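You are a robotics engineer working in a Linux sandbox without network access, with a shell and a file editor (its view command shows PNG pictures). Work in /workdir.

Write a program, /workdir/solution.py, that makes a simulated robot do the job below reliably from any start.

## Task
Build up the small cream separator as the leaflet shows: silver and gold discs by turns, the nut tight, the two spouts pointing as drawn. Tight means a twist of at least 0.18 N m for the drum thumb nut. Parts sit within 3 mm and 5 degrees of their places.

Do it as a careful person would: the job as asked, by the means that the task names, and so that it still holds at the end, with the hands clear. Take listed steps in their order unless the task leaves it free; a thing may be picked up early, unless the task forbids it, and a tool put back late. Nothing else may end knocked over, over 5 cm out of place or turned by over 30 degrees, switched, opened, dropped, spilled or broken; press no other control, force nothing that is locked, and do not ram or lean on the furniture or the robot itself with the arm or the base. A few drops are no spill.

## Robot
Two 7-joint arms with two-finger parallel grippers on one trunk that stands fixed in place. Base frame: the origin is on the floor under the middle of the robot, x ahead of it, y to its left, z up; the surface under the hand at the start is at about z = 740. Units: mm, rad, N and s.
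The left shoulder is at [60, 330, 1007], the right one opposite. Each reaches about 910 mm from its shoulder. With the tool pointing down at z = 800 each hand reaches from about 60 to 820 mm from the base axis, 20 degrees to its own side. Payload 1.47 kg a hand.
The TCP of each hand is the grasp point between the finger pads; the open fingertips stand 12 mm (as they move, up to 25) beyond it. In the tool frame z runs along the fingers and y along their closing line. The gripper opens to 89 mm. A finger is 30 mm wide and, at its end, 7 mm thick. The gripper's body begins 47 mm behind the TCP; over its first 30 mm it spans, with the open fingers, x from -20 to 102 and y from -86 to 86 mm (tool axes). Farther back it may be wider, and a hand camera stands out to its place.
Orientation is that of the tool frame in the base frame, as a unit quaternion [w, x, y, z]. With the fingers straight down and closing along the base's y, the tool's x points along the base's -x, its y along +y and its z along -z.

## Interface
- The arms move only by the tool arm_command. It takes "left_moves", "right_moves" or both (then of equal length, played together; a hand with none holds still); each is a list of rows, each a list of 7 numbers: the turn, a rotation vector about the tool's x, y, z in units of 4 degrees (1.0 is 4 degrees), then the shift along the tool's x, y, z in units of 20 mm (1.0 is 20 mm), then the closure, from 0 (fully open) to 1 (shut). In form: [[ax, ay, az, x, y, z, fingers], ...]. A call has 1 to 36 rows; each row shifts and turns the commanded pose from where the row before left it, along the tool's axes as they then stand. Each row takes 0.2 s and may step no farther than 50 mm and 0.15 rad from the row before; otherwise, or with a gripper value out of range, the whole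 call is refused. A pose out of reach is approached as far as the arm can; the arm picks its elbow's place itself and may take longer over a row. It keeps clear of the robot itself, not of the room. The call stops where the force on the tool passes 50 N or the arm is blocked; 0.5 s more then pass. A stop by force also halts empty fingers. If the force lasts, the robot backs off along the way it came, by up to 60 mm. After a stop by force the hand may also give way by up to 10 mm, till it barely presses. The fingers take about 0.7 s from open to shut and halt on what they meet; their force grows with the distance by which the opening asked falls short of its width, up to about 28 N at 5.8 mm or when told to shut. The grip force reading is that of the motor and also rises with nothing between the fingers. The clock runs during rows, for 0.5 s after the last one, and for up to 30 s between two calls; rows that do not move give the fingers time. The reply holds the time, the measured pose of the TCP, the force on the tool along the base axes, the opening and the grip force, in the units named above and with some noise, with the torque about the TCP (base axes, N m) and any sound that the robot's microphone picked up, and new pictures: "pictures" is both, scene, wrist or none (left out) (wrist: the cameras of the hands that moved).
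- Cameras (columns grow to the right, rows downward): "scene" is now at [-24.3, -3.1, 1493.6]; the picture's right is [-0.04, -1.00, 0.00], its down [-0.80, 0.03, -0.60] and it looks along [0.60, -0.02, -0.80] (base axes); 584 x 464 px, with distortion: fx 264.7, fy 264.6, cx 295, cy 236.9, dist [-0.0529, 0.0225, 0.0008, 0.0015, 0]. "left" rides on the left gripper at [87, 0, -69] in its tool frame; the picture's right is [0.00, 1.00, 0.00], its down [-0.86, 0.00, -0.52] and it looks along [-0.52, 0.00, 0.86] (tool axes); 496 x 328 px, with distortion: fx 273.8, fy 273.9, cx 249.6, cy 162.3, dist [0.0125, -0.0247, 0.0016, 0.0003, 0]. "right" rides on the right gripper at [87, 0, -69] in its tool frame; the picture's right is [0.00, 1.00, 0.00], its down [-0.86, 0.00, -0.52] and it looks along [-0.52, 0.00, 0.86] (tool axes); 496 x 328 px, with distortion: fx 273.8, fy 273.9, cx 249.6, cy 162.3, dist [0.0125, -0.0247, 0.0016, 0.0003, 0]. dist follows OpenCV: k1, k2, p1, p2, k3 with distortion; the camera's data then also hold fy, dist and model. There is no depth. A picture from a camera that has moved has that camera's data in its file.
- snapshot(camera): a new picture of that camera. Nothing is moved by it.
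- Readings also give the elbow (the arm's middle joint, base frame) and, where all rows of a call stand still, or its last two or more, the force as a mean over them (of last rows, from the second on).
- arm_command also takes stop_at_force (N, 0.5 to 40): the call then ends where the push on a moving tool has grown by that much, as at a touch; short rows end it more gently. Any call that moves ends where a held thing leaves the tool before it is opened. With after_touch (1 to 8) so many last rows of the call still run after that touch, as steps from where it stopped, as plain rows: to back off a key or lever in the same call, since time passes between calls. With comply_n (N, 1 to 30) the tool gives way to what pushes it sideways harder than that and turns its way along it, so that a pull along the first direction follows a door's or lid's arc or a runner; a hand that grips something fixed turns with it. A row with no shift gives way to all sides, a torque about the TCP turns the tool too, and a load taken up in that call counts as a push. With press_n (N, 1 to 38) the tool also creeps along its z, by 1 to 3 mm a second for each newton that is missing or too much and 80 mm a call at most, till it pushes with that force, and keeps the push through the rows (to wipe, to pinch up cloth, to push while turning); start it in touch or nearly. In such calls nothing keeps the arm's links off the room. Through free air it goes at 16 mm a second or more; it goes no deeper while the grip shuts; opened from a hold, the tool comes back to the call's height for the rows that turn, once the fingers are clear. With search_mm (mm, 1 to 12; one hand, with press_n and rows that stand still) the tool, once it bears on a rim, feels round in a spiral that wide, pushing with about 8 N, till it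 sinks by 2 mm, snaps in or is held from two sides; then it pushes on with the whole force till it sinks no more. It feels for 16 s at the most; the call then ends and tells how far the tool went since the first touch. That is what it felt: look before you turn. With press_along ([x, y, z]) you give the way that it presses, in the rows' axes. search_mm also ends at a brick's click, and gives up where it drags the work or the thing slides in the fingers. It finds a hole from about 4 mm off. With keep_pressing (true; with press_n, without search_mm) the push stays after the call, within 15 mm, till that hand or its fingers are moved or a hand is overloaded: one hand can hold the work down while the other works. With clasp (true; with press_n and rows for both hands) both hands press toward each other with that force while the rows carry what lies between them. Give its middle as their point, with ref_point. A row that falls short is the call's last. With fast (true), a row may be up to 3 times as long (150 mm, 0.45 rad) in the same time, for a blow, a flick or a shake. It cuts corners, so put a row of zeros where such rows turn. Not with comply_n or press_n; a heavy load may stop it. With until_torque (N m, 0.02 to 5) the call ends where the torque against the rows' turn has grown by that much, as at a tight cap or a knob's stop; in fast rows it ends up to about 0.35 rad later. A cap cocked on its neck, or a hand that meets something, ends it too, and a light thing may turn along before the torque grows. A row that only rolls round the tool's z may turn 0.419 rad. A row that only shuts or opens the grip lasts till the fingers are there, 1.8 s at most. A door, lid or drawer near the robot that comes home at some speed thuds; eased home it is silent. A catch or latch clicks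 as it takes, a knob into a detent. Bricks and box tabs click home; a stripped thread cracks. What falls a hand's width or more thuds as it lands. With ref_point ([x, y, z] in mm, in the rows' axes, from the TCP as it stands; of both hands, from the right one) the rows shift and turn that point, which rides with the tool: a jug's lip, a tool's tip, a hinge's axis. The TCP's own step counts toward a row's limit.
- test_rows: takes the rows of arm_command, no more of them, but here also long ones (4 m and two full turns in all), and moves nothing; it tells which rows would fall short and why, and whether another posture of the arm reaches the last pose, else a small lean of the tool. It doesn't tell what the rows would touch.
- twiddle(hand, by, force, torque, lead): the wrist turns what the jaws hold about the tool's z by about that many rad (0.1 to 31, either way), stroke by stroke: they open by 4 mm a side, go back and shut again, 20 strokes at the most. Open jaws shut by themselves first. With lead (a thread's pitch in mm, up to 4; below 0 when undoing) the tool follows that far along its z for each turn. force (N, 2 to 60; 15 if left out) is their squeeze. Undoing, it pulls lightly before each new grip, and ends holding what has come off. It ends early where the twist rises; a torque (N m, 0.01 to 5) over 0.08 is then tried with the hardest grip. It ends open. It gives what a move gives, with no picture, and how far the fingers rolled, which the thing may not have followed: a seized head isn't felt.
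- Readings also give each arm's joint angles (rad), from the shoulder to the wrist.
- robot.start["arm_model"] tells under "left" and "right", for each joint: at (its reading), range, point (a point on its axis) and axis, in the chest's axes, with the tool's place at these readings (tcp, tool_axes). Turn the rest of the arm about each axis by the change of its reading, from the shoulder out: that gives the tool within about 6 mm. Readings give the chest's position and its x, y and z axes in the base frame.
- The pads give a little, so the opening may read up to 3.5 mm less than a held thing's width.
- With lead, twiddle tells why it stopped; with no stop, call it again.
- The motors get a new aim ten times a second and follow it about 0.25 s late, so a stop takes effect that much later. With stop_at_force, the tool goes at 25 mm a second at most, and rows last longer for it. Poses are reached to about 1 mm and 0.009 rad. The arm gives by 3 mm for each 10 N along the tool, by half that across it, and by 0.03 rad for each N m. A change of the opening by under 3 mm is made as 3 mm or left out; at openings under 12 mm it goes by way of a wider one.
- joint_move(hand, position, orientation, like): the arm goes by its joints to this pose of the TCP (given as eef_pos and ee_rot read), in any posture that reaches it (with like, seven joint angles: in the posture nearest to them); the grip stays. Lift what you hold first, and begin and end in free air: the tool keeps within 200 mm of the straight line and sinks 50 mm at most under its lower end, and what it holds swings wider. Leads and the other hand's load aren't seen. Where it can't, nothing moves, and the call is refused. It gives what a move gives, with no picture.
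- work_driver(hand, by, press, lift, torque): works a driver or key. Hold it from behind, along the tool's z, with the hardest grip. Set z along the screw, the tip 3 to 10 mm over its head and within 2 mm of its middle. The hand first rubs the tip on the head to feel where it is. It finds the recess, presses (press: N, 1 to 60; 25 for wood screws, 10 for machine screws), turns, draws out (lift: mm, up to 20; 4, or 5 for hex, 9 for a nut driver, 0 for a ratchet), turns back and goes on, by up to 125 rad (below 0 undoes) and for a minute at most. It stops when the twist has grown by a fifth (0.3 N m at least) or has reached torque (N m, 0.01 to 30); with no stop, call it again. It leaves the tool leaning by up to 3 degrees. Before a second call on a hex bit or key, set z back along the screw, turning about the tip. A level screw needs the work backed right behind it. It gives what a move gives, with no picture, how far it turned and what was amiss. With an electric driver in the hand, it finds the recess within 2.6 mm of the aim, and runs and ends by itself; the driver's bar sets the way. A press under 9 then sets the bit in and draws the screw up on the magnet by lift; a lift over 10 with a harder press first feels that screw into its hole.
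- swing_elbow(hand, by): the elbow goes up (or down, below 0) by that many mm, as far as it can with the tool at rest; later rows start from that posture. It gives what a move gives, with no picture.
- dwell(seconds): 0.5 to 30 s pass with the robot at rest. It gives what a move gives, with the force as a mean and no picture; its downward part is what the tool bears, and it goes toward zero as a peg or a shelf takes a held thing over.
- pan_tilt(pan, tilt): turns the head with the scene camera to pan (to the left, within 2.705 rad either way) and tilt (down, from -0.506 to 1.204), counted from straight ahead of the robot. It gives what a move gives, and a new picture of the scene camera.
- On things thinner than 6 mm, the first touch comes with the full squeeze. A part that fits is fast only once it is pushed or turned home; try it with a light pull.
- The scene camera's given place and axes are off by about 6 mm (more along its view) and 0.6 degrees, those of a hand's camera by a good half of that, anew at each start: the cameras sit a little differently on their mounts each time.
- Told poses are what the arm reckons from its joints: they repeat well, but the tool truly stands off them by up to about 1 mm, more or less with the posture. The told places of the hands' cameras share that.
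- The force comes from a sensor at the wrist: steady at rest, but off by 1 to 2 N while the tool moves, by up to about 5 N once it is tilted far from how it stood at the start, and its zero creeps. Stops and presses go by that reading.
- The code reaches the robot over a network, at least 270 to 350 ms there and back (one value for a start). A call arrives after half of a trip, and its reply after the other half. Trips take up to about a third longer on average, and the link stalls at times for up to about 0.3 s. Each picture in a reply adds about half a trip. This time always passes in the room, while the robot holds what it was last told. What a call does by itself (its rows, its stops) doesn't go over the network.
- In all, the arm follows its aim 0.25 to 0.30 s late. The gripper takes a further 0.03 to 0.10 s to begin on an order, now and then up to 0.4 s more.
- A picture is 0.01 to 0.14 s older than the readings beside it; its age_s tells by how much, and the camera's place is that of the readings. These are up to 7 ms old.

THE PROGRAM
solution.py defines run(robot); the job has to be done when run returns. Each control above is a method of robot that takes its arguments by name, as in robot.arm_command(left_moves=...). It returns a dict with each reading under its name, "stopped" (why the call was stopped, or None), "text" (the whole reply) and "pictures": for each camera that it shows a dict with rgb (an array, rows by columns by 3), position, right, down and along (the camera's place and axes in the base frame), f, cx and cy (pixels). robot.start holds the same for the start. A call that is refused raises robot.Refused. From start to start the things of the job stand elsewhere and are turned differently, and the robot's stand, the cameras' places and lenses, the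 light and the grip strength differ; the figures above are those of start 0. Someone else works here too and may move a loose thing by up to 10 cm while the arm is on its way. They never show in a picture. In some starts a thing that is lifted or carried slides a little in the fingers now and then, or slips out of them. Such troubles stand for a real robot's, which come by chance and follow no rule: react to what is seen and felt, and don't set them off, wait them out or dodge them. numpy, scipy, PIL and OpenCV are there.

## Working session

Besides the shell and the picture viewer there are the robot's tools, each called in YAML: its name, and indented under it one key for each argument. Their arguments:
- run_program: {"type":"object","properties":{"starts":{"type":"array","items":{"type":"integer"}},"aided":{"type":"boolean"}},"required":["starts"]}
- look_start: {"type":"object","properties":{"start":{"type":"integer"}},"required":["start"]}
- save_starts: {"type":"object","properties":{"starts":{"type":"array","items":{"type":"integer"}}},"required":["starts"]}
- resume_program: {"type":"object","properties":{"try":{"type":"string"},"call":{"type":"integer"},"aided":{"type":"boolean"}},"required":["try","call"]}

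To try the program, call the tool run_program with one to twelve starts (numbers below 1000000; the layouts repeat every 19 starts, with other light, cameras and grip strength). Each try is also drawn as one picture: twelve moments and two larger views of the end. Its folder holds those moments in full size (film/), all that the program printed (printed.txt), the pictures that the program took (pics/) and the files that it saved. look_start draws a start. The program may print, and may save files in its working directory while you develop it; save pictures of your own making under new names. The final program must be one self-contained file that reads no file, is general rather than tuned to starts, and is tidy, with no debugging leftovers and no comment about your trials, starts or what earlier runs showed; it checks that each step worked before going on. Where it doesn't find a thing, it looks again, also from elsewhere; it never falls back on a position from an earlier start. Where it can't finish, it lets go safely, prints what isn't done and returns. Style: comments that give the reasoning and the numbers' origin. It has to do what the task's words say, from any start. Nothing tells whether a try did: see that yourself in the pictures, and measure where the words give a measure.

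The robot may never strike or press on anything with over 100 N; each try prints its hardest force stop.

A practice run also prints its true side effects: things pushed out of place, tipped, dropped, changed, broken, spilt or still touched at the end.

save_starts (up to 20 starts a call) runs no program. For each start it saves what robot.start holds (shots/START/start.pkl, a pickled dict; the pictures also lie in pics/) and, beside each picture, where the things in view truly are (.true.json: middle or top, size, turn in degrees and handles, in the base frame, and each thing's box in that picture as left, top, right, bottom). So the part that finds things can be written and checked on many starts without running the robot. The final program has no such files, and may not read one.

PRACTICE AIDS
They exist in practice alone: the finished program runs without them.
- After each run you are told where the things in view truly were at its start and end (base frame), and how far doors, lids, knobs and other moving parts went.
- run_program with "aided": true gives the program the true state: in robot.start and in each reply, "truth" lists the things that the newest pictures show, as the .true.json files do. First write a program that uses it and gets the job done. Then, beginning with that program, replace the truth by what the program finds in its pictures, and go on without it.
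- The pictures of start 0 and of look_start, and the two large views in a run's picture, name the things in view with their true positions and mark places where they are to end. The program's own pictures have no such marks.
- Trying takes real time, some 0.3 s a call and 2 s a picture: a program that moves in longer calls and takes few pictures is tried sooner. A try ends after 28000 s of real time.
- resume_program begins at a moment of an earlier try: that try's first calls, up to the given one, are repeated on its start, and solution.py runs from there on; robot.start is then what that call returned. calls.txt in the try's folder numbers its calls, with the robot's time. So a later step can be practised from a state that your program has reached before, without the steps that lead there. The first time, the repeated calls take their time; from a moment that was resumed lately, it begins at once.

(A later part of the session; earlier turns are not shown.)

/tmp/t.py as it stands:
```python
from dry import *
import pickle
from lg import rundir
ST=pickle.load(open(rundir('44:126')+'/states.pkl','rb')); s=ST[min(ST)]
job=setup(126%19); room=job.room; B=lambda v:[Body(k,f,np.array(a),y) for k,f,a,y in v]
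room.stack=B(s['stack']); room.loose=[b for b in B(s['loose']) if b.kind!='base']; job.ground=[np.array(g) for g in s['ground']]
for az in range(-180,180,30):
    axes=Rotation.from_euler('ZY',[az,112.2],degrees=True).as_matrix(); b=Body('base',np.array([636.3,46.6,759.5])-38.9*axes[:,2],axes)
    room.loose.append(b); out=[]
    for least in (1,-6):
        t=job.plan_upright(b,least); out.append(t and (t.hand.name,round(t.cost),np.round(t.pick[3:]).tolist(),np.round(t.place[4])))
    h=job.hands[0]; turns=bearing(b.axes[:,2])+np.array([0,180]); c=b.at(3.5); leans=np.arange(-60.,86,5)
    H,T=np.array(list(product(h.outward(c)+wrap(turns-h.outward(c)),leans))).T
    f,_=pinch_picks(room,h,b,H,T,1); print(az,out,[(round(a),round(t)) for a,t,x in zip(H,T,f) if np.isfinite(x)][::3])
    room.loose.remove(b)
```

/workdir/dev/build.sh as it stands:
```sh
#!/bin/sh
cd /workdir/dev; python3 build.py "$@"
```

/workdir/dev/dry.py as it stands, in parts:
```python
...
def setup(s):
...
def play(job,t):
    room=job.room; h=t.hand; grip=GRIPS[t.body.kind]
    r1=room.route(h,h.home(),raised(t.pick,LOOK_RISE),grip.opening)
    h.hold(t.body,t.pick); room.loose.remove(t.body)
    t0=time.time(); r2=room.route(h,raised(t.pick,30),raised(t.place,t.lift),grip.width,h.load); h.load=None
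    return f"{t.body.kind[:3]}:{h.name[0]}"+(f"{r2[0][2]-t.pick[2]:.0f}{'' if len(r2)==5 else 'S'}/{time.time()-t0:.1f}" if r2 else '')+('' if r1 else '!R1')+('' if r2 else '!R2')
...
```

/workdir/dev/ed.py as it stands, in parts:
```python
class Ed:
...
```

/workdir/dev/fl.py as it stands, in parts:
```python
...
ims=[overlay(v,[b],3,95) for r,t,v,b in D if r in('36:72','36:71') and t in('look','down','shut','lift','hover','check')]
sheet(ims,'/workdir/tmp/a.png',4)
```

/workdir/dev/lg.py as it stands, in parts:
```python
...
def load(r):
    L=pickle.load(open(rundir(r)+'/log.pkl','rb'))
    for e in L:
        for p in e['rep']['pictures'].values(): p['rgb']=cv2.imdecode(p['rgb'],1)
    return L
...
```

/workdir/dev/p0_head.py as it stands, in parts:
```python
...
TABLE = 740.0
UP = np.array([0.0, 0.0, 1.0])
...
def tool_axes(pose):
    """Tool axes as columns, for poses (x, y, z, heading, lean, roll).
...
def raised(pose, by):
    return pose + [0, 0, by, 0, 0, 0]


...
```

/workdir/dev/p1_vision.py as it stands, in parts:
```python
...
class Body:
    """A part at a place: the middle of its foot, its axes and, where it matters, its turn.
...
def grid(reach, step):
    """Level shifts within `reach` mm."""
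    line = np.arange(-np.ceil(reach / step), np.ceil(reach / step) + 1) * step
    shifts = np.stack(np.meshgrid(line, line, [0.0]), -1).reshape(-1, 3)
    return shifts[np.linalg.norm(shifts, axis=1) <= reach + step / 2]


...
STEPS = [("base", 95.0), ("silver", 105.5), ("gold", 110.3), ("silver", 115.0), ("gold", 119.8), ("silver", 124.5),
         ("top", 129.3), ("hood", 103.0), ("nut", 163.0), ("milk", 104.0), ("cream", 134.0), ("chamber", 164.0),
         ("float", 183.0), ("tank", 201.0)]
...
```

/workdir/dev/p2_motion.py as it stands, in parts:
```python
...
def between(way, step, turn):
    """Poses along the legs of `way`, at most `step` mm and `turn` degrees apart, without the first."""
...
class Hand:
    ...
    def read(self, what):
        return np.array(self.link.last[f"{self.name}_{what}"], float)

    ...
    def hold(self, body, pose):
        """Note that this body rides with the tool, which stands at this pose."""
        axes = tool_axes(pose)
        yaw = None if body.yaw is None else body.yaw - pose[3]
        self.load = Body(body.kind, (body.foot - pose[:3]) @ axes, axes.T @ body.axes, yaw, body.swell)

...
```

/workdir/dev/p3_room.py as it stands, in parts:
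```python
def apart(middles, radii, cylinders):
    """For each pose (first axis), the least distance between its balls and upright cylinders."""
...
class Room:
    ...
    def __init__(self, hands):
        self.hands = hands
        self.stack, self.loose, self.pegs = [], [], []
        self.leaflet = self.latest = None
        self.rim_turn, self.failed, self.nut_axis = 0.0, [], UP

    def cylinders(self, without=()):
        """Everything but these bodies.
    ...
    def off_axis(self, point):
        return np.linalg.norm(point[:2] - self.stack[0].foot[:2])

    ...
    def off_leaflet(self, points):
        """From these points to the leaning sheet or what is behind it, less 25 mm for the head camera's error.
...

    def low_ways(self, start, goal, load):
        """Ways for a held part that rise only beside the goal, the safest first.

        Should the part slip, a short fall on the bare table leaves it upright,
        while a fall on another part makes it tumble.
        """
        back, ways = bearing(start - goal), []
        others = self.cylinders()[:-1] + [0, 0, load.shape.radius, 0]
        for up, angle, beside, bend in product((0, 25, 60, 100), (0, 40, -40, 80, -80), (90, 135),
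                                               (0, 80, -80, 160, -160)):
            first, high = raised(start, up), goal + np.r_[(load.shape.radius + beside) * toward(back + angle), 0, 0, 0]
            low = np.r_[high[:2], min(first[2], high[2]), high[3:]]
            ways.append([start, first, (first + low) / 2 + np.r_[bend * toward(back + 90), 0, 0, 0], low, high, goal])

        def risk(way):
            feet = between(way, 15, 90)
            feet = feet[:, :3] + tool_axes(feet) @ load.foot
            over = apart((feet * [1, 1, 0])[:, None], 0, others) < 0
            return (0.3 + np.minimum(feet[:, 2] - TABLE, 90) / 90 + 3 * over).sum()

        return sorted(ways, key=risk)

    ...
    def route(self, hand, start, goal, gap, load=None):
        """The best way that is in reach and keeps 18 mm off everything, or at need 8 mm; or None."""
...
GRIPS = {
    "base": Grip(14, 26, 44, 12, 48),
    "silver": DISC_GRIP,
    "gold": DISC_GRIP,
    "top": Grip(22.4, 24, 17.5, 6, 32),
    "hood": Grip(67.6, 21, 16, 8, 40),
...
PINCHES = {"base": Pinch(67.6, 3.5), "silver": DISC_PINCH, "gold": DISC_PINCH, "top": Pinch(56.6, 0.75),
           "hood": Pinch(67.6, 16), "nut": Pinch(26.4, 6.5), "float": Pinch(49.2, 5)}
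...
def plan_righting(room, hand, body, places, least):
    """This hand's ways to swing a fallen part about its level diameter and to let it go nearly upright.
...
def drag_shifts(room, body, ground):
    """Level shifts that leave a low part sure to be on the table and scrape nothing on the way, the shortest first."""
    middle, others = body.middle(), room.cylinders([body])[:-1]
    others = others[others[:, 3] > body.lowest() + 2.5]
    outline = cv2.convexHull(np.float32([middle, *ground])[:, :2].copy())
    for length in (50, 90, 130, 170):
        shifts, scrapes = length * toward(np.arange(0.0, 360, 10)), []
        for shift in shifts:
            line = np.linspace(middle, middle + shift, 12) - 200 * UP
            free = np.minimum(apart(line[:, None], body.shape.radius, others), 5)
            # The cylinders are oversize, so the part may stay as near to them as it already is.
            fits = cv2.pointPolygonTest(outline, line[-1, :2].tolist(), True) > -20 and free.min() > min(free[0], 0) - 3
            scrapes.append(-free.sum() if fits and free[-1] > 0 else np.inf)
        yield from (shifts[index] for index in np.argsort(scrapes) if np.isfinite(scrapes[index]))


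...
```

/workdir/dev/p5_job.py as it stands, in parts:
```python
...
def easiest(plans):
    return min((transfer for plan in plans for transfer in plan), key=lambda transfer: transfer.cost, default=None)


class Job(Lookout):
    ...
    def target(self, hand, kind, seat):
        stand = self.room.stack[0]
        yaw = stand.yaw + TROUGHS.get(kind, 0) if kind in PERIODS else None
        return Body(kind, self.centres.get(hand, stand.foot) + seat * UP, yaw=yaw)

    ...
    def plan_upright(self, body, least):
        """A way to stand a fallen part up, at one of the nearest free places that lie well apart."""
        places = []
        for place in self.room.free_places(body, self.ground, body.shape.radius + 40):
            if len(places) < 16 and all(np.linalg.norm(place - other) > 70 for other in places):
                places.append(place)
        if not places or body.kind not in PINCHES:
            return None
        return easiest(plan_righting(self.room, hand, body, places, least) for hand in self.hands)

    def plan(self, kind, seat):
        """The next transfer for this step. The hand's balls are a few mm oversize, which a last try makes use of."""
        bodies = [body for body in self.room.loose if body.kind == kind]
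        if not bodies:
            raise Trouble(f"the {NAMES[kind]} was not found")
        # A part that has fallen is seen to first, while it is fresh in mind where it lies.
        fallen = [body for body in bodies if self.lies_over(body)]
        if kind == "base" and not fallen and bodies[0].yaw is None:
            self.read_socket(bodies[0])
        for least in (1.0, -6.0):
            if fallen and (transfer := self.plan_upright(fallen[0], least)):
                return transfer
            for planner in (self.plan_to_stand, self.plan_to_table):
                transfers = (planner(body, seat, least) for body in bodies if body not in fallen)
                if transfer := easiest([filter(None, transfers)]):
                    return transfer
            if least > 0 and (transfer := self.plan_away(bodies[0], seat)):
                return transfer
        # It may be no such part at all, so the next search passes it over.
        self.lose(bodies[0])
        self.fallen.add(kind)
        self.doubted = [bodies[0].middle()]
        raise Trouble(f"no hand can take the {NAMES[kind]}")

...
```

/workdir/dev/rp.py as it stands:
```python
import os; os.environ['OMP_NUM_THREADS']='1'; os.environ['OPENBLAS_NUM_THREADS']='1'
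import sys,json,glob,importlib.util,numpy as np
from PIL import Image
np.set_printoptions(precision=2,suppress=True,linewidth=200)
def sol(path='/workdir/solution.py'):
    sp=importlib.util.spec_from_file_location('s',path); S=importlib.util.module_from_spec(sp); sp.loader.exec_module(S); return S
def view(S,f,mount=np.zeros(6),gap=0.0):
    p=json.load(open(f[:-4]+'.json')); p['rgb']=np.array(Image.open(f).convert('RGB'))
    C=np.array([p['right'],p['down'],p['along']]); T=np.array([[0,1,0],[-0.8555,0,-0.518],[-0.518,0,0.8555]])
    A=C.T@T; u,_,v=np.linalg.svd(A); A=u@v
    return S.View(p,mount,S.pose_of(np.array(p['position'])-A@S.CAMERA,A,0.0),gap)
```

```bash
cd /workdir/dev; mkdir -p bak8; cp p*.py hook.py dry.py bak8/; grep -n "ground" p[0-5]*.py hook.py dry.py mc.py core.py rp.py | grep -v "^p1.*background"; grep -n -A6 "^def grid" p1_vision.py; cat core.py | head -40; cat mc.py
```

```text
p3_room.py:87:    def free_places(self, body, ground, room):
p3_room.py:90:        Any point midway between two places where things have stood (`ground`) is sure to be on the table.
p3_room.py:92:        middles = (np.array(ground)[:, None, :2] + np.array(ground)[:, :2]).reshape(-1, 2) / 2
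p3_room.py:384:def drag_shifts(room, body, ground):
p3_room.py:388:    outline = cv2.convexHull(np.float32([middle, *ground])[:, :2].copy())
p4_look.py:17:        self.hints, self.ground, self.doubted, self.suspected, self.fallen = [], [], [], [], set()
p4_look.py:150:                self.ground.append(body.foot)
p4_look.py:213:        return (self.room.off_leaflet(point) > 0 and min(np.linalg.norm(point - place) for place in self.ground) < 300
p5_job.py:47:        places = self.room.free_pegs() if body.kind in ON_PEGS else self.room.free_places(body, self.ground, room)
p5_job.py:60:            for shift in drag_shifts(self.room, body, self.ground):
p5_job.py:81:        for place in self.room.free_places(body, self.ground, body.shape.radius + 40):
hook.py:48:                pegs=L(r.pegs), leaflet=L(r.leaflet), ground=L(job.ground), hints=L(job.hints), fallen=sorted(job.fallen), tight=job.nut_tight,
hook.py:56:    job.ground, job.hints, job.nut_tight = A(s["ground"]), A(s["hints"]), s["tight"]
hook.py:70:    P = job.room.free_places(body, job.ground, body.shape.radius + 45)[:60]
dry.py:11:    room.pegs=[b.foot for b in room.loose if b.foot[2]>750]; job.ground=[b.foot for b in room.loose]
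289:def grid(reach, step):
290-    """Level shifts within `reach` mm."""
291-    line = np.arange(-np.ceil(reach / step), np.ceil(reach / step) + 1) * step
292-    shifts = np.stack(np.meshgrid(line, line, [0.0]), -1).reshape(-1, 3)
293-    return shifts[np.linalg.norm(shifts, axis=1) <= reach + step / 2]
294-
295-
from lg import *
for f in sorted(glob.glob('/workdir/dev/p[0-9]_*.py')): exec(compile(open(f).read(),f,'exec'))
def tool_of(rep,h):
    p=np.array(rep[h+'_eef_pos'],float); return pose_of(p,Rotation.from_quat(np.roll(rep[h+'_ee_rot'],-1)).as_matrix(),0)
def views(L,tag=None,mounts={}):
    out=[]; last={}
    for e in L:
        last={**last,**e['rep']}
        for c,p in e['rep']['pictures'].items():
            if tag is None or e['tag']==tag:
                v=View(p) if c=='scene' else View(p,mounts.get(c,np.zeros(6)),tool_of(last,c),last[c+'_finger_gap'])
                v.cam=c; v.n=e['n']; out.append(v)
    return out
def truth(s):
    seen={}
    for c in ['scene','left','right']:
        for t in json.load(open(f'/workdir/shots/{s%19}/pics/000_{c}.true.json'))['things']: seen[(t['name'],tuple(t['centre']))]=t
    return list(seen.values())
STAND={0:(550,0),1:(500,-100),2:(600,-150),3:(650,-100),4:(550,-150),5:(600,-150),6:(550,-150),7:(600,-100),9:(650,-100),10:(500,-100),11:(450,-50),12:(550,-100),13:(500,-100),14:(650,-150),15:(550,0),16:(550,0),17:(550,-50),18:(600,-100)}
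SURV=[1,3,4,5,6,7,9,10,11,13,16,18]
def overlay(v,bodies,sc=3,half=None,centre=None,blockers=(),color=(0,255,255)):
    im=cv2.resize(v.rgb.clip(0,255).astype(np.uint8),None,fx=sc,fy=sc,interpolation=cv2.INTER_CUBIC)
    for b in bodies:
        pts,_,_,_=visible_outline(v,b,blockers)
        for p in (v.project(b.world(pts))+.5)*sc-.5:
            cv2.circle(im,tuple(int(x) for x in np.round(p)),0 if sc<3 else 1,color,-1)
    if half:
        c=v.project((bodies[0].at(bodies[0].shape.height*.8) if centre is None else centre)[None])[0]*sc
        im=cv2.getRectSubPix(im,(int(2*half*sc),int(2*half*sc)),tuple(float(x) for x in np.round(c)))
    return im
TNAMES={'drum base':'base','cone disc':'silver','top disc':'top','drum hood':'hood','milk spout':'milk','cream spout':'cream','float chamber':'chamber','float':'float','milk tank':'tank','drum thumb nut':'nut'}
def true_bodies(s):
    out=[]
    for t in truth(s):
        if t['name'] in TNAMES:
            k=TNAMES[t['name']]; f=np.r_[t['centre'][:2],t['foot_top_z'][0]]
            if k in('milk','cream'): f=f-33*toward(t['yaw'])
            out.append(Body(k,f,yaw=t['yaw']))
    if STAND.get(s%19): out.append(Body('stand',[*STAND[s%19],740],yaw=0))
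    return out
from dry import *
mode=sys.argv[1]; rng=np.random.default_rng(int(sys.argv[2])); tally={}; t00=time.time()
def truly_free(room,b,m=3):
    a=footprint(b)[:,None]; C=room.cylinders([b])[:-1]
    C=C.copy(); C[C[:,2]==56,2]=48
    return (np.linalg.norm(a[...,:2]-C[:,:2],axis=2)-a[...,2]-C[:,2]).min()>m and room.off_leaflet(b.foot)>b.shape.radius-15
while time.time()-t00<float(sys.argv[3]):
    s=int(rng.choice(list(STAND))); job=setup(s); room=job.room
    for n,(kind,seat) in enumerate(STEPS):
        b=[x for x in room.loose if x.kind==kind][0]; old=b.foot.copy()
        if (mode=='move')!=(kind in ON_PEGS) or mode=='drop':
            for _ in range(30):
                if mode=='move': b.foot=old+rng.uniform(30,100)*toward(rng.uniform(0,360))
                else: f=rng.uniform(0,1); b.foot=np.r_[(old*f+room.stack[0].foot*(1-f)+rng.normal(0,50,3))[:2],TABLE]
                if truly_free(room,b,3 if mode=='move' else -3): break
            else: b.foot=old
            keep=room.loose; room.loose=[x for x in keep if x.kind!=kind or x is b]; room.loose+=[Body('float',(2000,0,740))]*(len(keep)-len(room.loose)); t0=time.time()
            try:
                t=job.plan(kind,seat); r='drag' if isinstance(t.grip,Fingertip) else 'table' if room.off_axis(t.target.foot)>20 else 'ok'
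                if r=='ok' and not job.plan_to_stand(b,seat,1.0): r='tight'
            except Trouble: r='NONE'
            if r in('NONE',) or time.time()-t0>15: print(s,kind,r,np.round(b.foot),'rel stand',np.round(b.foot-room.stack[0].foot),b.yaw,f'{time.time()-t0:.0f}s',flush=True)
            tally.setdefault(kind,{}).setdefault(r,0); tally[kind][r]+=1; room.loose=keep
        if b in room.loose: room.loose.remove(b)
        room.stack.append(job.target(None,kind,seat))
print(tally)
```

```bash
cd /workdir/dev; (timeout 550 python3 dry.py 0 1 2 3 4 5 6 7 8 9 > /tmp/d0.txt 2>&1 &  timeout 550 python3 dry.py 10 11 12 13 14 15 16 17 18 > /tmp/d1.txt 2>&1; wait); cat /tmp/d0.txt /tmp/d1.txt
```

```text
0 bas:l30/0.1 sil:l55/0.3 gol:l55/0.1 sil:l55/0.2 gol:l55/0.3 sil:l55/0.1 top:l55/0.1 hoo:l90/0.1 nut:l30/0.1 mil:r30/0.1 cre:r55/0.1 cha:r30/0.1 flo:r30/0.1 tan:l30/0.1 7s
1 bas:r55/0.1 sil:l55/0.1 gol:l90/0.2 sil:r55/0.2 gol:r55/0.2 sil:r55/0.1 top:l55/0.1 hoo:r30/0.1 nut:r30/0.2 mil:r30/0.1 cre:r30/0.1 cha:r30/0.1 flo:r30/0.1 tan:l30/0.1 9s
2 bas:r30/0.1 sil:r55/0.4 gol:r90/0.3 sil:r90/0.3 gol:r90/0.3 sil:r90/0.3 top:r55/0.1 hoo:r30/0.1 nut:r30/0.1 mil:r30/0.2 cre:r55/0.1 cha:r130/0.2 flo:r30/0.1 tan:l30/0.1 9s
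3 bas:r30/0.1 sil:r55/0.1 gol:r55/0.2 sil:r55/0.2 gol:l55/0.1 sil:r55/0.1 top:l55/0.1 hoo:r30/0.1 nut:r130/0.1 mil:r55/0.1 cre:r30/0.1 cha:r30/0.2 flo:r30/0.2 tan:l130/0.2 7s
4 bas:l30/0.1 sil:r55/0.1 gol:r55/0.1 sil:r55/0.2 gol:r55/0.2 sil:r55/0.1 top:r55/0.1 hoo:r130/0.1 nut:r30S/0.0>[640. -60.] nut:r90/0.1 mil:r55/0.1 cre:r55/0.1 cha:r55/0.2 flo:r30/0.1 tan:l30/0.1 9s
5 bas:r30/0.1 sil:r55/0.1 gol:r90/0.2 sil:r90/0.2 gol:r90/0.2 sil:r90/0.3 top:r55/0.1 hoo:r90/0.1 nut:r30S/0.0>[660. -20.] nut:r30/0.1 mil:r30/0.1 cre:r55/0.1 cha:r30/0.3 flo:r30/0.1 tan:l30/0.1 8s
6 bas:r30/0.1 sil:r55/0.1 gol:r55/0.1 sil:r55/0.2 gol:r55/0.2 sil:r55/0.2 top:r55/0.1 hoo:r130/0.1 nut:r130/0.1 mil:r30/0.1 cre:r30/0.2 cha:r30/0.2 flo:r30/0.1 tan:l30/0.1 7s
7 bas:r30/0.1 sil:r130/0.4 gol:l55/0.1 sil:l55/0.1 gol:l90/0.1 sil:l55/0.1 top:l55/0.1 hoo:r90/0.1 nut:r130/0.1 mil:r30/0.1 cre:r130/0.1 cha:r30/0.1 flo:r30/0.1 tan:r55/0.1 7s
8 bas:r130/0.1 sil:r130/0.2 gol:r130/0.2 sil:r55/0.3 gol:r55/0.1 sil:r130/0.2 top:r55/0.1 hoo:r130/0.1 nut:r130/0.1 mil:r30/0.1 cre:r130/0.1 cha:r30/0.2 flo:r30/0.2 tan:l30/0.1 8s
9 bas:r30/0.1 sil:r130/0.2 gol:r130/0.5 sil:r130/0.5 gol:l55/0.1 sil:r55/0.2 top:l55/0.2 hoo:r90/0.1 nut:r90/0.1 mil:r30/0.1 cre:r30/0.1 cha:r30/0.2 flo:r30/0.2 tan:l130/0.2 8s
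10 bas:r30/0.1 sil:l55/0.1 gol:l55/0.2 sil:l55/0.2 gol:l90/0.2 sil:l55/0.2 top:l55/0.2 hoo:r90/0.1 nut:r30S/0.1>[ 500. -220.] nut:r130/0.1 mil:r30/0.1 cre:r55/0.1 cha:r30/0.2 flo:r55/0.2 tan:l30/0.1 9s
11 bas:r130/0.1 sil:r90/0.2 gol:l55/0.2 sil:r55/0.3 gol:r55/0.2 sil:l55/0.1 top:l55/0.2 hoo:l30/0.1 nut:r130/0.1 mil:r55/0.1 cre:r55/0.1 cha:r30/0.1 flo:r30/0.2 tan:l30/0.1 9s
12 bas:r30/0.1 sil:l55/0.2 gol:l55/0.1 sil:l55/0.1 gol:r55/0.2 sil:r55/0.3 top:l55/0.1 hoo:r130/0.1 nut:l30/0.1 mil:r30/0.1 cre:r55/0.1 cha:r130/0.2 flo:r30/0.1 tan:l30/0.1 9s
13 bas:l30/0.1 sil:l55/0.2 gol:l55/0.1 sil:l55/0.2 gol:r55/0.3 sil:r55/0.4 top:l55/0.1 hoo:r30/0.2 nut:r130/0.2 mil:r55/0.2 cre:r55/0.1 cha:r30/0.1 flo:r30/0.1 tan:l30/0.1 9s
14 bas:r30/0.1 sil:r55/0.1 gol:r130/0.5 sil:r55/0.2 gol:r55/0.1 sil:r130/0.6 top:r55/0.1 hoo:r90/0.1 nut:r30/0.1 mil:r55/0.1 cre:r55/0.1 cha:r55/0.2 flo:r130/0.1 tan:l30/0.1 8s
15 bas:l30/0.1 sil:l55/0.1 gol:l55/0.1 sil:l55/0.1 gol:l55/0.1 sil:l55/0.2 top:l55/0.1 hoo:l90/0.1 nut:r130/0.1 mil:r30/0.1 cre:r55/0.1 cha:r30/0.1 flo:r30/0.1 tan:l30/0.1 7s
16 bas:l30/0.1 sil:l55/0.1 gol:l55/0.2 sil:l55/0.1 gol:l55/0.2 sil:l55/0.1 top:l55/0.1 hoo:r30/0.1 nut:l30S/0.0>[720. 180.] nut:l30/0.1 mil:r30/0.1 cre:r30/0.1 cha:r30/0.1 flo:r30/0.1 tan:l30/0.1 7s
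17 bas:r30/0.1 sil:l55/0.1 gol:l90/0.1 sil:l55/0.1 gol:l55/0.1 sil:l55/0.2 top:l55/0.1 hoo:r30/0.1 nut:r130/0.1 mil:r30/0.1 cre:r130/0.1 cha:r30/0.1 flo:r30/0.1 tan:l30/0.1 7s
18 bas:r30/0.1 sil:r55/0.2 gol:r130/0.5 sil:r130/0.8 gol:l55/0.2 sil:l55/0.2 top:l55/0.2 hoo:r90/0.1 nut:r130/0.1 mil:r30/0.2 cre:r30/0.2 cha:r30/0.2 flo:r30/0.2 tan:l30/0.2 10s
```

View /workdir/start0/pics/000_scene.png

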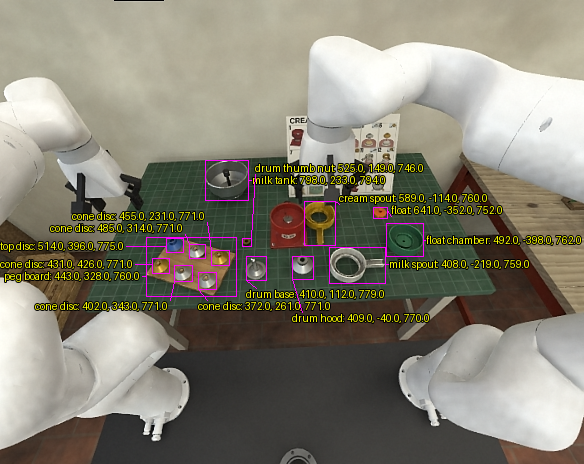

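```bash
cd /workdir/dev; cat > /tmp/e.py <<'EOF'
from ed import Ed
with Ed('p3_room.py') as r:
    r("self.stack, self.loose, self.pegs = [], [], []","self.stack, self.loose, self.pegs, self.ground = [], [], [], []")
    a=open('p3_room.py').read()
    i=a.index("    def free_places("); j=a.index("    def low_ways(")
    r(a[i:j],'''    def inland(self, points):
        """How far points lie inside the outline of the places where things have stood, which is sure to be table."""
        outline = cv2.convexHull(np.float32([self.stack[0].foot, *self.ground])[:, :2].copy())
        return np.array([cv2.pointPolygonTest(outline, point[:2].tolist(), True) for point in points])

    def free_places(self, body, room, spacing):
        """Places on the table with this much room and this far apart, first those near a body and well inland."""
        places = np.r_[self.stack[0].foot[:2], TABLE] + grid(600, 20)
        inland = self.inland(places)
        free = np.minimum(apart(places[:, None] - 100 * UP, 0, self.cylinders([body])[:-1]), self.off_leaflet(places))
        costs = np.linalg.norm(places - body.foot, axis=1) + 2 * np.maximum(50 - inland, 0)
        chosen = []
        for index in np.argsort(costs):
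            if inland[index] > 0 and free[index] > room and all(
                    np.linalg.norm(places[index] - other) > spacing for other in chosen):
                chosen.append(places[index])
        return chosen

''')
    r('''        Should the part slip, a short fall on the bare table leaves it upright,
        while a fall on another part makes it tumble.
''','''        Should the part slip, a short fall on the bare table leaves it upright, while
        a fall on another part makes it tumble, and near the edge it may roll off.
''')
    r('''            return (0.3 + np.minimum(feet[:, 2] - TABLE, 90) / 90 + 3 * over).sum()
''','''            fall, brink = feet[:, 2] - TABLE, np.clip(1 - self.inland(feet) / 80, 0, 4)
            return (0.3 + np.minimum(fall, 90) / 90 + 3 * over + brink * (0.5 + np.minimum(fall, 150) / 75)).sum()
''')
    r("def drag_shifts(room, body, ground):","def drag_shifts(room, body):")
    r('''    outline = cv2.convexHull(np.float32([middle, *ground])[:, :2].copy())
''','')
    r('''            # The cylinders are oversize, so the part may stay as near to them as it already is.
            fits = cv2.pointPolygonTest(outline, line[-1, :2].tolist(), True) > -20 and free.min() > min(free[0], 0) - 3
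''','''            # The part may stay as near as it already is to the edge, and to the cylinders, which are oversize.
            before, after = room.inland(line[[0, -1]])
            fits = after > min(before, -20) and free.min() > min(free[0], 0) - 3
''')
with Ed('p4_look.py') as r:
    r("self.hints, self.ground, self.doubted, self.suspected, self.fallen = [], [], [], [], set()","self.hints, self.doubted, self.suspected, self.fallen = [], [], [], set()")
    r("self.ground.append(body.foot)","self.room.ground.append(body.foot)")
    r('''        return (self.room.off_leaflet(point) > 0 and min(np.linalg.norm(point - place) for place in self.ground) < 300
''','''        return (self.room.off_leaflet(point) > 0 and self.room.inland([point])[0] > -300
''')
with Ed('p5_job.py') as r:
    r("self.room.free_places(body, self.ground, room)","self.room.free_places(body, room, 45)")
    r("drag_shifts(self.room, body, self.ground)","drag_shifts(self.room, body)")
    a=open('p5_job.py').read()
    i=a.index('        """A way to stand a fallen part up'); j=a.index("    def plan(self")
    r(a[i:j],'''        """A way to stand a fallen part up at a free place: with room to roll, or on a full table with less."""
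        for spare in (40, 15) if body.kind in PINCHES else ():
            places = self.room.free_places(body, body.shape.radius + spare, 30 + spare)[:16]
            if places and (transfer := easiest(plan_righting(self.room, hand, body, places, least)
                                               for hand in self.hands)):
                return transfer
        return None

''')
with Ed('hook.py') as r:
    r("ground=L(job.ground)","ground=L(r.ground)"); r("job.ground, job.hints","job.room.ground, job.hints")
    r("free_places(body, job.ground, body.shape.radius + 45)","free_places(body, body.shape.radius + 45, 30)")
with Ed('dry.py') as r: r("job.ground=","room.ground=")
EOF
PYTHONPATH=.:$PYTHONPATH python3 /tmp/e.py; sed -i 's/job.ground=/room.ground=/' /tmp/t.py; time PYTHONPATH=.:$PYTHONPATH python3 /tmp/t.py | cut -c1-150
```

```text
-180 [('right', -13, [-0.0, 60.0, 0.0], np.float64(-35.0)), ('right', -13, [-0.0, 60.0, 0.0], np.float64(-35.0))] [(0, -15), (0, 0), (0, 15), (0, 30),
-150 [('left', -17, [-150.0, -45.0, 0.0], np.float64(50.0)), ('left', -17, [-150.0, -45.0, 0.0], np.float64(50.0))] [(-150, -50), (-150, -35), (-150, 
-120 [('left', 0, [-120.0, -35.0, 0.0], np.float64(50.0)), ('left', 0, [-120.0, -35.0, 0.0], np.float64(50.0))] [(-120, -40), (-120, -25), (-120, -10)
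-90 [('right', -21, [90.0, 50.0, 0.0], np.float64(-35.0)), ('right', -21, [90.0, 50.0, 0.0], np.float64(-35.0))] [(-90, -45), (-90, -30), (-90, -15), 
-60 [('right', -14, [120.0, 55.0, 0.0], np.float64(-35.0)), ('right', -14, [120.0, 55.0, 0.0], np.float64(-35.0))] [(-60, -35), (-60, -20), (-60, -5),
-30 [('right', 0, [-25.0, -34.0, 20.0], np.float64(55.0)), ('right', 0, [-25.0, -34.0, 20.0], np.float64(55.0))] [(-30, -20), (-30, -5), (-30, 10), (-
0 [('left', -3, [-3.0, -30.0, -19.0], np.float64(55.0)), ('left', -3, [-3.0, -30.0, -19.0], np.float64(55.0))] [(0, -30), (0, -15), (0, 0), (0, 15), (
30 [('left', -15, [20.0, -44.0, -23.0], np.float64(45.0)), ('left', -15, [20.0, -44.0, -23.0], np.float64(45.0))] [(30, -45), (30, -30), (30, -15), (3
60 [('left', -19, [60.0, -45.0, 0.0], np.float64(45.0)), ('left', -19, [60.0, -45.0, 0.0], np.float64(45.0))] [(60, -50), (60, -35), (60, -20), (60, -
90 [('left', -21, [-90.0, 55.0, 0.0], np.float64(-35.0)), ('left', -21, [-90.0, 55.0, 0.0], np.float64(-35.0))] [(90, -50), (90, -35), (90, -20), (90,
120 [('right', -8, [113.0, -39.0, -22.0], np.float64(55.0)), ('right', -8, [113.0, -39.0, -22.0], np.float64(55.0))] [(120, -45), (120, -30), (120, -1
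150 [('right', -11, [-30.0, 60.0, 0.0], np.float64(-35.0)), ('right', -11, [-30.0, 60.0, 0.0], np.float64(-35.0))] [(-30, -5), (-30, 10), (-30, 25), (
real	0m58.910s
user	0m48.825s
sys	0m10.103s
```

```bash
cd /workdir/dev; (timeout 550 python3 dry.py 0 1 2 3 4 5 6 7 8 9 > /tmp/d0.txt 2>&1 &  timeout 550 python3 dry.py 10 11 12 13 14 15 16 17 18 > /tmp/d1.txt 2>&1; wait); cat /tmp/d0.txt /tmp/d1.txt; cat path.py; cat hook.py
```

```text
0 bas:l30/0.1 sil:l90/0.3 gol:l55/0.1 sil:l55/0.2 gol:l90/0.3 sil:l55/0.1 top:l55/0.1 hoo:l55/0.1 nut:l30/0.1 mil:r30/0.1 cre:r55/0.1 cha:r30/0.2 flo:r30/0.2 tan:l30/0.1 7s
1 bas:r55/0.1 sil:l55/0.1 gol:l90/0.1 sil:r55/0.3 gol:r90/0.2 sil:r55/0.1 top:l55/0.1 hoo:r30/0.1 nut:r30/0.1 mil:r30/0.1 cre:r30/0.1 cha:r30/0.1 flo:r30/0.1 tan:l30/0.1 7s
2 bas:r30/0.1 sil:r55/0.2 gol:r90/0.3 sil:r90/0.2 gol:r90/0.2 sil:r90/0.3 top:r55/0.1 hoo:r30/0.1 nut:r30/0.1 mil:r30/0.1 cre:r55/0.1 cha:r90/0.1 flo:r30/0.1 tan:l30/0.1 7s
3 bas:r30/0.1 sil:r55/0.2 gol:r90/0.2 sil:r55/0.5 gol:l55/0.2 sil:r55/0.1 top:l55/0.1 hoo:r30/0.1 nut:r130/0.1 mil:r55/0.1 cre:r30/0.1 cha:r30/0.1 flo:r30/0.1 tan:l90/0.2 6s
4 bas:l30/0.1 sil:r55/0.2 gol:r55/0.1 sil:r55/0.1 gol:r55/0.1 sil:r55/0.1 top:r55/0.1 hoo:r130/0.1 nut:r30S/0.0>[710. -50.] nut:r30/0.1 mil:r30/0.1 cre:r55/0.1 cha:r90/0.2 flo:r30/0.1 tan:l30/0.1 7s
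5 bas:r30/0.1 sil:r55/0.1 gol:r90/0.2 sil:r90/0.2 gol:r90/0.2 sil:r90/0.2 top:r55/0.1 hoo:r30/0.1 nut:r30S/0.0>[680. -50.] nut:r90/0.1 mil:r90/0.1 cre:r30/0.1 cha:r90/0.2 flo:r30/0.1 tan:l30/0.1 7s
6 bas:r30/0.1 sil:r55/0.1 gol:r90/0.2 sil:r90/0.2 gol:r90/0.2 sil:r55/0.2 top:r55/0.1 hoo:r130/0.1 nut:r130/0.1 mil:r30/0.1 cre:r30/0.1 cha:r30/0.1 flo:r30/0.1 tan:l30/0.1 7s
7 bas:r30/0.1 sil:r90/0.4 gol:l55/0.1 sil:l90/0.1 gol:l55/0.1 sil:l55/0.2 top:l55/0.2 hoo:r90/0.1 nut:r130/0.1 mil:r30/0.1 cre:r30/0.1 cha:r130/0.2 flo:r30/0.1 tan:r55/0.1 6s
8 bas:r130/0.1 sil:r90/0.2 gol:r130/0.2 sil:r130/0.4 gol:r130/0.5 sil:r90/0.3 top:r55/0.1 hoo:r130/0.1 nut:r130/0.1 mil:r30/0.1 cre:r30/0.1 cha:r90/0.2 flo:r30/0.1 tan:l30/0.1 7s
9 bas:r30/0.1 sil:r90/0.2 gol:r130/0.3 sil:r90/0.4 gol:l55/0.2 sil:r55/0.1 top:l55/0.1 hoo:r90/0.1 nut:r130/0.1 mil:r30/0.1 cre:r30/0.1 cha:r30/0.1 flo:r30/0.1 tan:l30/0.1 6s
10 bas:r30/0.1 sil:l90/0.2 gol:l55/0.1 sil:l55/0.1 gol:l55/0.2 sil:l90/0.3 top:l55/0.1 hoo:r90/0.1 nut:r60S/0.0>[ 600. -160.] nut:r130/0.1 mil:r55/0.1 cre:r55/0.1 cha:r30/0.1 flo:r30/0.1 tan:l30/0.1 8s
11 bas:r130/0.1 sil:r55/0.2 gol:l55/0.1 sil:r55/0.1 gol:r55/0.1 sil:l55/0.1 top:l55/0.1 hoo:l30/0.1 nut:r130/0.1 mil:r30/0.1 cre:r55/0.1 cha:r30/0.1 flo:r30/0.1 tan:l30/0.1 7s
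12 bas:r30/0.1 sil:l55/0.1 gol:l55/0.1 sil:l55/0.1 gol:r90/0.2 sil:r55/0.2 top:l55/0.1 hoo:r55/0.1 nut:l30/0.1 mil:r90/0.1 cre:r55/0.1 cha:r90/0.2 flo:r30/0.1 tan:l30/0.1 7s
13 bas:l30/0.1 sil:l55/0.1 gol:l55/0.1 sil:l55/0.1 gol:r55/0.2 sil:r55/0.2 top:l55/0.1 hoo:r55/0.1 nut:r130/0.1 mil:r55/0.1 cre:r55/0.1 cha:r30/0.1 flo:r30/0.1 tan:l30/0.1 7s
14 bas:r30/0.1 sil:r55/0.1 gol:r130/0.3 sil:r55/0.1 gol:r55/0.2 sil:r130/0.4 top:r55/0.1 hoo:r90/0.1 nut:r30/0.1 mil:r30/0.1 cre:r55/0.1 cha:r90/0.2 flo:r130/0.1 tan:l30/0.1 6s
15 bas:l30/0.1 sil:l55/0.1 gol:l55/0.1 sil:l55/0.1 gol:l55/0.1 sil:l55/0.1 top:l55/0.1 hoo:l90/0.1 nut:r130/0.1 mil:r55/0.1 cre:r30/0.1 cha:r30/0.1 flo:r30/0.1 tan:l30/0.1 6s
16 bas:l30/0.1 sil:l55/0.1 gol:l55/0.1 sil:l55/0.1 gol:l55/0.1 sil:l55/0.1 top:l55/0.1 hoo:r55/0.1 nut:l30S/0.0>[690. 100.] nut:l30/0.1 mil:r30/0.1 cre:r30/0.1 cha:r30/0.1 flo:r30/0.1 tan:l30/0.1 6s
17 bas:r30/0.1 sil:l55/0.1 gol:l90/0.1 sil:l55/0.1 gol:l55/0.2 sil:l90/0.2 top:l55/0.1 hoo:r90/0.1 nut:r130/0.1 mil:r30/0.1 cre:r130/0.1 cha:r30/0.1 flo:r30/0.1 tan:l30/0.1 6s
18 bas:r30/0.1 sil:r55/0.2 gol:r130/0.4 sil:r130/0.5 gol:l90/0.2 sil:l90/0.2 top:l55/0.1 hoo:r90/0.1 nut:r130/0.1 mil:r30/0.1 cre:r30/0.1 cha:r30/0.1 flo:r30/0.2 tan:l30/0.1 7s
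from rz2 import *
def path(L,n):
    e=L[n-1]; h='left' if 'left_moves' in e['args'] else 'right'
    prev=[x for x in L[:n-1] if h+'_eef_pos' in x['rep']][-1]['rep']; pose=tool_of(prev,h); p=pose[:3]; A=tool_axes(pose); out=[pose]
    for r in np.array(e['args'][h+'_moves']):
        p=p+A@(r[3:6]*20); A=A@Rotation.from_rotvec(r[:3]*4,degrees=True).as_matrix(); out.append(pose_of(p,A,0))
    return np.array(out),prev,e['rep'],h
if __name__=='__main__':
    L=load(sys.argv[1])
    for n in map(int,sys.argv[2:]):
        P,a,b,h=path(L,n); print(n,a['time_s'],b['time_s'],a[h+'_joint angles'],b[h+'_joint angles'],a[h+'_finger_force'],b[h+'_finger_force']); print(P[:,:4].round(0).astype(int).tolist())


# ---- development wrapper ----
import pickle, traceback, time, random
LOG = []
TAG = [""]
DBG = open("dbg.txt", "w")
STATES = {}
JOB = []
INJECT = 0.0
STATE = None
PREP = []
#CONFIG
class Spy:
    def __init__(s, robot):
        s._r = robot; s.start = robot.start; s.Refused = robot.Refused; s.n = 0; s.done = set()
        s.rnd = random.Random(str(robot.start["right_eef_pos"]) + str(INJECT))
    def __getattr__(s, name):
        def f(**k):
            slip = False
            if INJECT and name == "arm_command" and TAG[0] == "hover":
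                key = [a for a in k if a.endswith("_moves")][0]; job = JOB[0]; hand = job.hands[key[0] == "r"]
                if hand.load and len(job.room.stack) not in s.done:
                    s.done.add(len(job.room.stack))
                    if s.rnd.random() < INJECT:
                        rows = [list(r) for r in k[key][:s.rnd.randint(2, min(len(k[key]), 16))]]
                        rows[-1][6] = max(0, 1 - (hand.gap() + 8) / 89); slip = True
                        k = {key: rows}; dbg("INJECT", hand.load.kind, len(rows))
            r = getattr(s._r, name)(**k); s.n += 1
            if slip:
                r = dict(r); r["stopped"] = "injected slip"; hand.opening = 89 * (1 - rows[-1][6])
            rec = {a: b for a, b in r.items() if a != "pictures"}
            rec["pictures"] = {c: {a: (cv2.imencode(".png", b)[1] if a == "rgb" else b) for a, b in p.items()} for c, p in (r.get("pictures") or {}).items()}
            LOG.append(dict(n=s.n, call=name, args=k, rep=rec, tag=TAG[0]))
            if "out of reach" in r["text"]:
                dbg("  SHORT", [l[:230] for l in r["text"].split("\n") if "out of reach" in l])
            odd = [l for l in r["text"].split("\n") if not l.startswith(("left", "right", "chest", "head pan", "time_s", "fingers rolled", "strokes", "picture", "taken")) and "as much as was asked" not in l]
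            if odd: dbg("  TEXT", name, [l[:200] for l in odd])
            return r
        return f
def dbg(*a):
    print(f"[{len(LOG)}]", *[np.round(v, 2) if isinstance(v, (np.ndarray, float, np.floating)) else v for v in a], file=DBG, flush=True)
np.set_printoptions(suppress=True, linewidth=200)
def _b(b): return (b.kind, b.foot.tolist(), np.array(b.axes).tolist(), None if b.yaw is None else float(b.yaw))
def dump(job):
    r = job.room; L = lambda v: [np.array(x).tolist() for x in v]
    return dict(mounts=L(h.mount for h in job.hands), centres=L(job.centres[h] for h in job.hands), stack=[_b(b) for b in r.stack], loose=[_b(b) for b in r.loose],
                pegs=L(r.pegs), leaflet=L(r.leaflet), ground=L(r.ground), hints=L(job.hints), fallen=sorted(job.fallen), tight=job.nut_tight,
                bearer=job.bearer and job.bearer.name, start={k: job.link.robot.start[k] for k in ("chest position", "chest axes", "arm_model")},
                last={k: v for k, v in job.link.last.items() if k.startswith(("left_", "right_"))}, opening=[h.opening for h in job.hands])
def restore(robot, s):
    robot.start = {**s["last"], **robot.start, **s["start"]}
    job = Job(robot); r = job.room; A = lambda v: [np.array(x) for x in v]; B = lambda v: [Body(k, f, np.array(a), y) for k, f, a, y in v]
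    for h, m, c, o in zip(job.hands, A(s["mounts"]), A(s["centres"]), s["opening"]): h.mount = m; job.centres[h] = c; h.opening = o
    r.stack, r.loose, r.pegs, r.leaflet, job.fallen = B(s["stack"]), B(s["loose"]), A(s["pegs"]), tuple(A(s["leaflet"])), set(s["fallen"]) if isinstance(s.get("fallen"), list) else set()
    job.room.ground, job.hints, job.nut_tight = A(s["ground"]), A(s["hints"]), s["tight"]
    job.bearer = {h.name: h for h in job.hands}.get(s["bearer"])
    return job
_install, _init = Job.install, Job.__init__
def install(self, kind, seat):
    STATES[len(LOG)] = dump(self); _install(self, kind, seat)
def init(self, robot):
    _init(self, robot); JOB[:] = [self]
Job.install, Job.__init__ = install, init
_run = run
Grip.rolls = False
def prep(job, kind, lean, end, up, nth=0):
    """take a part with this lean, and let it go with the lean `end` at a free place"""
    body = [b for b in job.room.loose if b.kind == kind and b.tip_angle() < 1 and (kind not in ON_PEGS or b.foot[2] > 750)][nth]; grip = GRIPS[kind]; best = (np.inf,)
    P = job.room.free_places(body, body.shape.radius + 45, 30)[:60]
    for hand in job.hands:
        picks = grip.poses(body.foot, hand.outward(body.foot) + np.arange(-140.0, 141, 10), lean, 1)
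        a = pose_costs(job.room, hand, picks, 65, grip.opening, [body], 1)
        spots = np.array([(*p[:2], TABLE + up, hand.outward(p) + t, end, 0) for p in P for t in range(-135, 136, 15)])
        b = pose_costs(job.room, hand, spots, 60, grip.opening, [Body(kind, P[0])], 3)
        best = min(best, (a.min() + b.min(), hand, picks[a.argmin()], spots[b.argmin()]), key=lambda v: v[0])
    if len(best) < 2: dbg("no prep"); return
    _, hand, pick, spot = best
    t = Transfer(hand, grip, body, pick, Body(kind, np.r_[spot[:2], TABLE]), spot, 60, 0)
    job.grasp(t); job.stand_up(t); job.search()
_pts = Job.plan_to_stand
def pts(self, body, seat, least):
    t = _pts(self, body, seat, least)
    if t and PREP and t.grip is FLAT_GRIP: t.cost -= 1000
    return t
Job.plan_to_stand = pts
def _dev(robot):
    if STATE: job = restore(robot, STATE)
    else:
        job = Job(robot); job.persist(job.find_stand); job.persist(job.survey)
    if STATE: job.fallen.update(job.missing())
    for item in PREP: job.persist(prep, job, *item)
    for kind, seat in STEPS[len(job.room.stack) - 1:][:COUNT]:
        if not job.persist(job.install, kind, seat):
            dbg("GAVE UP", kind); print("gave up", kind)
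            if kind not in ("silver", "gold", "top", "nut", "float"): break
            job.room.stack.append(job.target(None, kind, seat))
            while True:
                try: job.missing(); break
                except ValueError: job.room.loose.remove([b for b in job.room.loose if b.kind == kind][-1])
def run(robot):
    global print
    try:
        if INJECT:
            import builtins
            print = lambda *a, **k: builtins.print(*a, **k) if k or not a[0].startswith("Trouble") else None
        (_dev if INJECT or STATE or PREP else _run)(Spy(robot))
    except Exception:
        dbg(traceback.format_exc()); print(traceback.format_exc()[-200:])
    finally:
        pickle.dump(LOG, open("log.pkl", "wb")); pickle.dump(STATES, open("states.pkl", "wb"))
        print("calls", len(LOG), "cpu", round(time.process_time(), 1))
```

```bash
cd /workdir/dev; cat > /tmp/pl.py <<'EOF'
from dry import *
ims=[]
for s in map(int,sys.argv[1:]):
    job=setup(s); room=job.room
    im=np.full((420,600,3),255,np.uint8); P=lambda p:(int(280-p[1]*.45),int(420-(p[0]-150)*.45))
    for c in room.cylinders()[:-1]: cv2.circle(im,P(c),int(c[2]*.45),(150,150,150),1)
    cv2.line(im,P((310,600)),P((310,-700)),(0,0,0),1)
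    for kind,seat in STEPS:
        t=job.plan(kind,seat)
        if room.off_axis(t.target.foot)>20:
            play(job,t); room.loose.append(Body(kind,t.target.foot)); t=job.plan(kind,seat)
        h=t.hand; h.hold(t.body,t.pick); room.loose.remove(t.body)
        st=raised(t.pick,30); way=[st]+room.route(h,st,raised(t.place,t.lift),GRIPS[kind].width,h.load)
        F=between(way,15,90); F=F[:,:3]+tool_axes(F)@h.load.foot; h.load=None
        for a,b in zip(F[:-1],F[1:]):
            z=np.clip((a[2]-740)/150,0,1); cv2.line(im,P(a),P(b),(int(255*(1-z)),0,int(255*z)),1,cv2.LINE_AA)
        room.stack.append(job.target(None,kind,seat))
    cv2.putText(im,str(s),(5,20),0,.7,(0,0,0)); ims.append(im[60:380])
cv2.imwrite('/workdir/tmp/a.png',np.vstack([np.hstack(ims[i:i+2]) for i in range(0,len(ims),2)]))
EOF
PYTHONPATH=.:$PYTHONPATH python3 /tmp/pl.py 8 9 10 11 12 18
```

```text
(no output)
```

View /workdir/tmp/a.png

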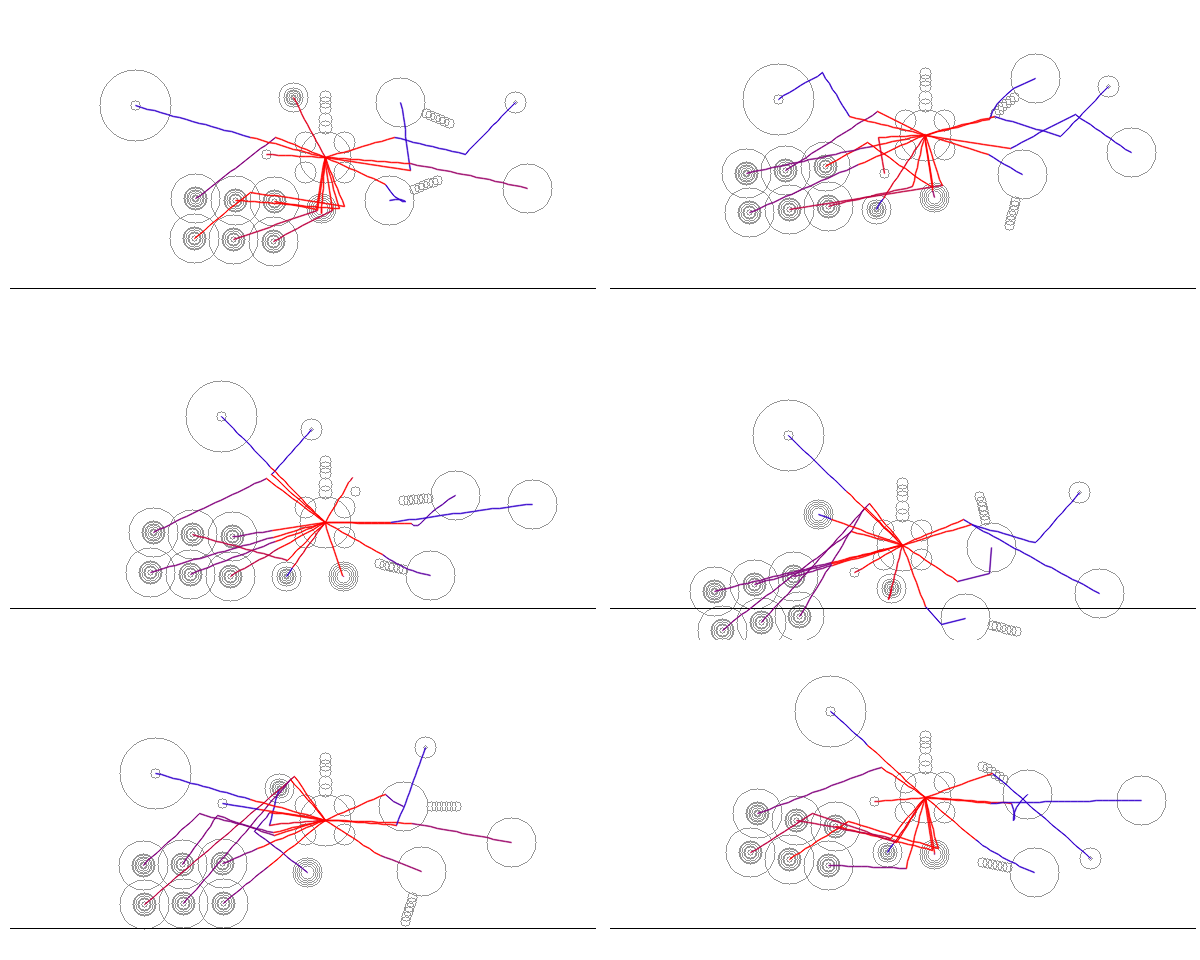

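```bash
cd /workdir/dev; ./build.sh inject=0.45; python3 -c "import ast;ast.parse(open('../solution.py').read())"; cat sm.sh
```

```text
#!/bin/sh
# summary of troubles in a run
for d in /workdir/runs/$1*; do echo "== $(basename $d)"; grep -E "TROUBLE|INJECT|measure |SHORT|no look|stays|touch |felt|GAVE|Traceback|rolled \[|=====" $d/dbg.txt | sed -E 's/ +/ /g; s/===== (\w+) (\w)\w+ \[ ?([-0-9]+)\.[0-9]* ([-0-9]+).*/=\1:\2(\3,\4)/; s/stopped short \(stopped in row ([0-9]+).*left the tool.*/SLIP \1/; s/\.([0-9])[0-9]/.\1/g; s/TROUBLE the/!!/' | awk '/\] =/{p=$0; if(f)print; f=0; next} {if(p!=""&&!q[p]++ && !seen[p])print p; print; f=1}' | uniq | cut -c1-150; done
```

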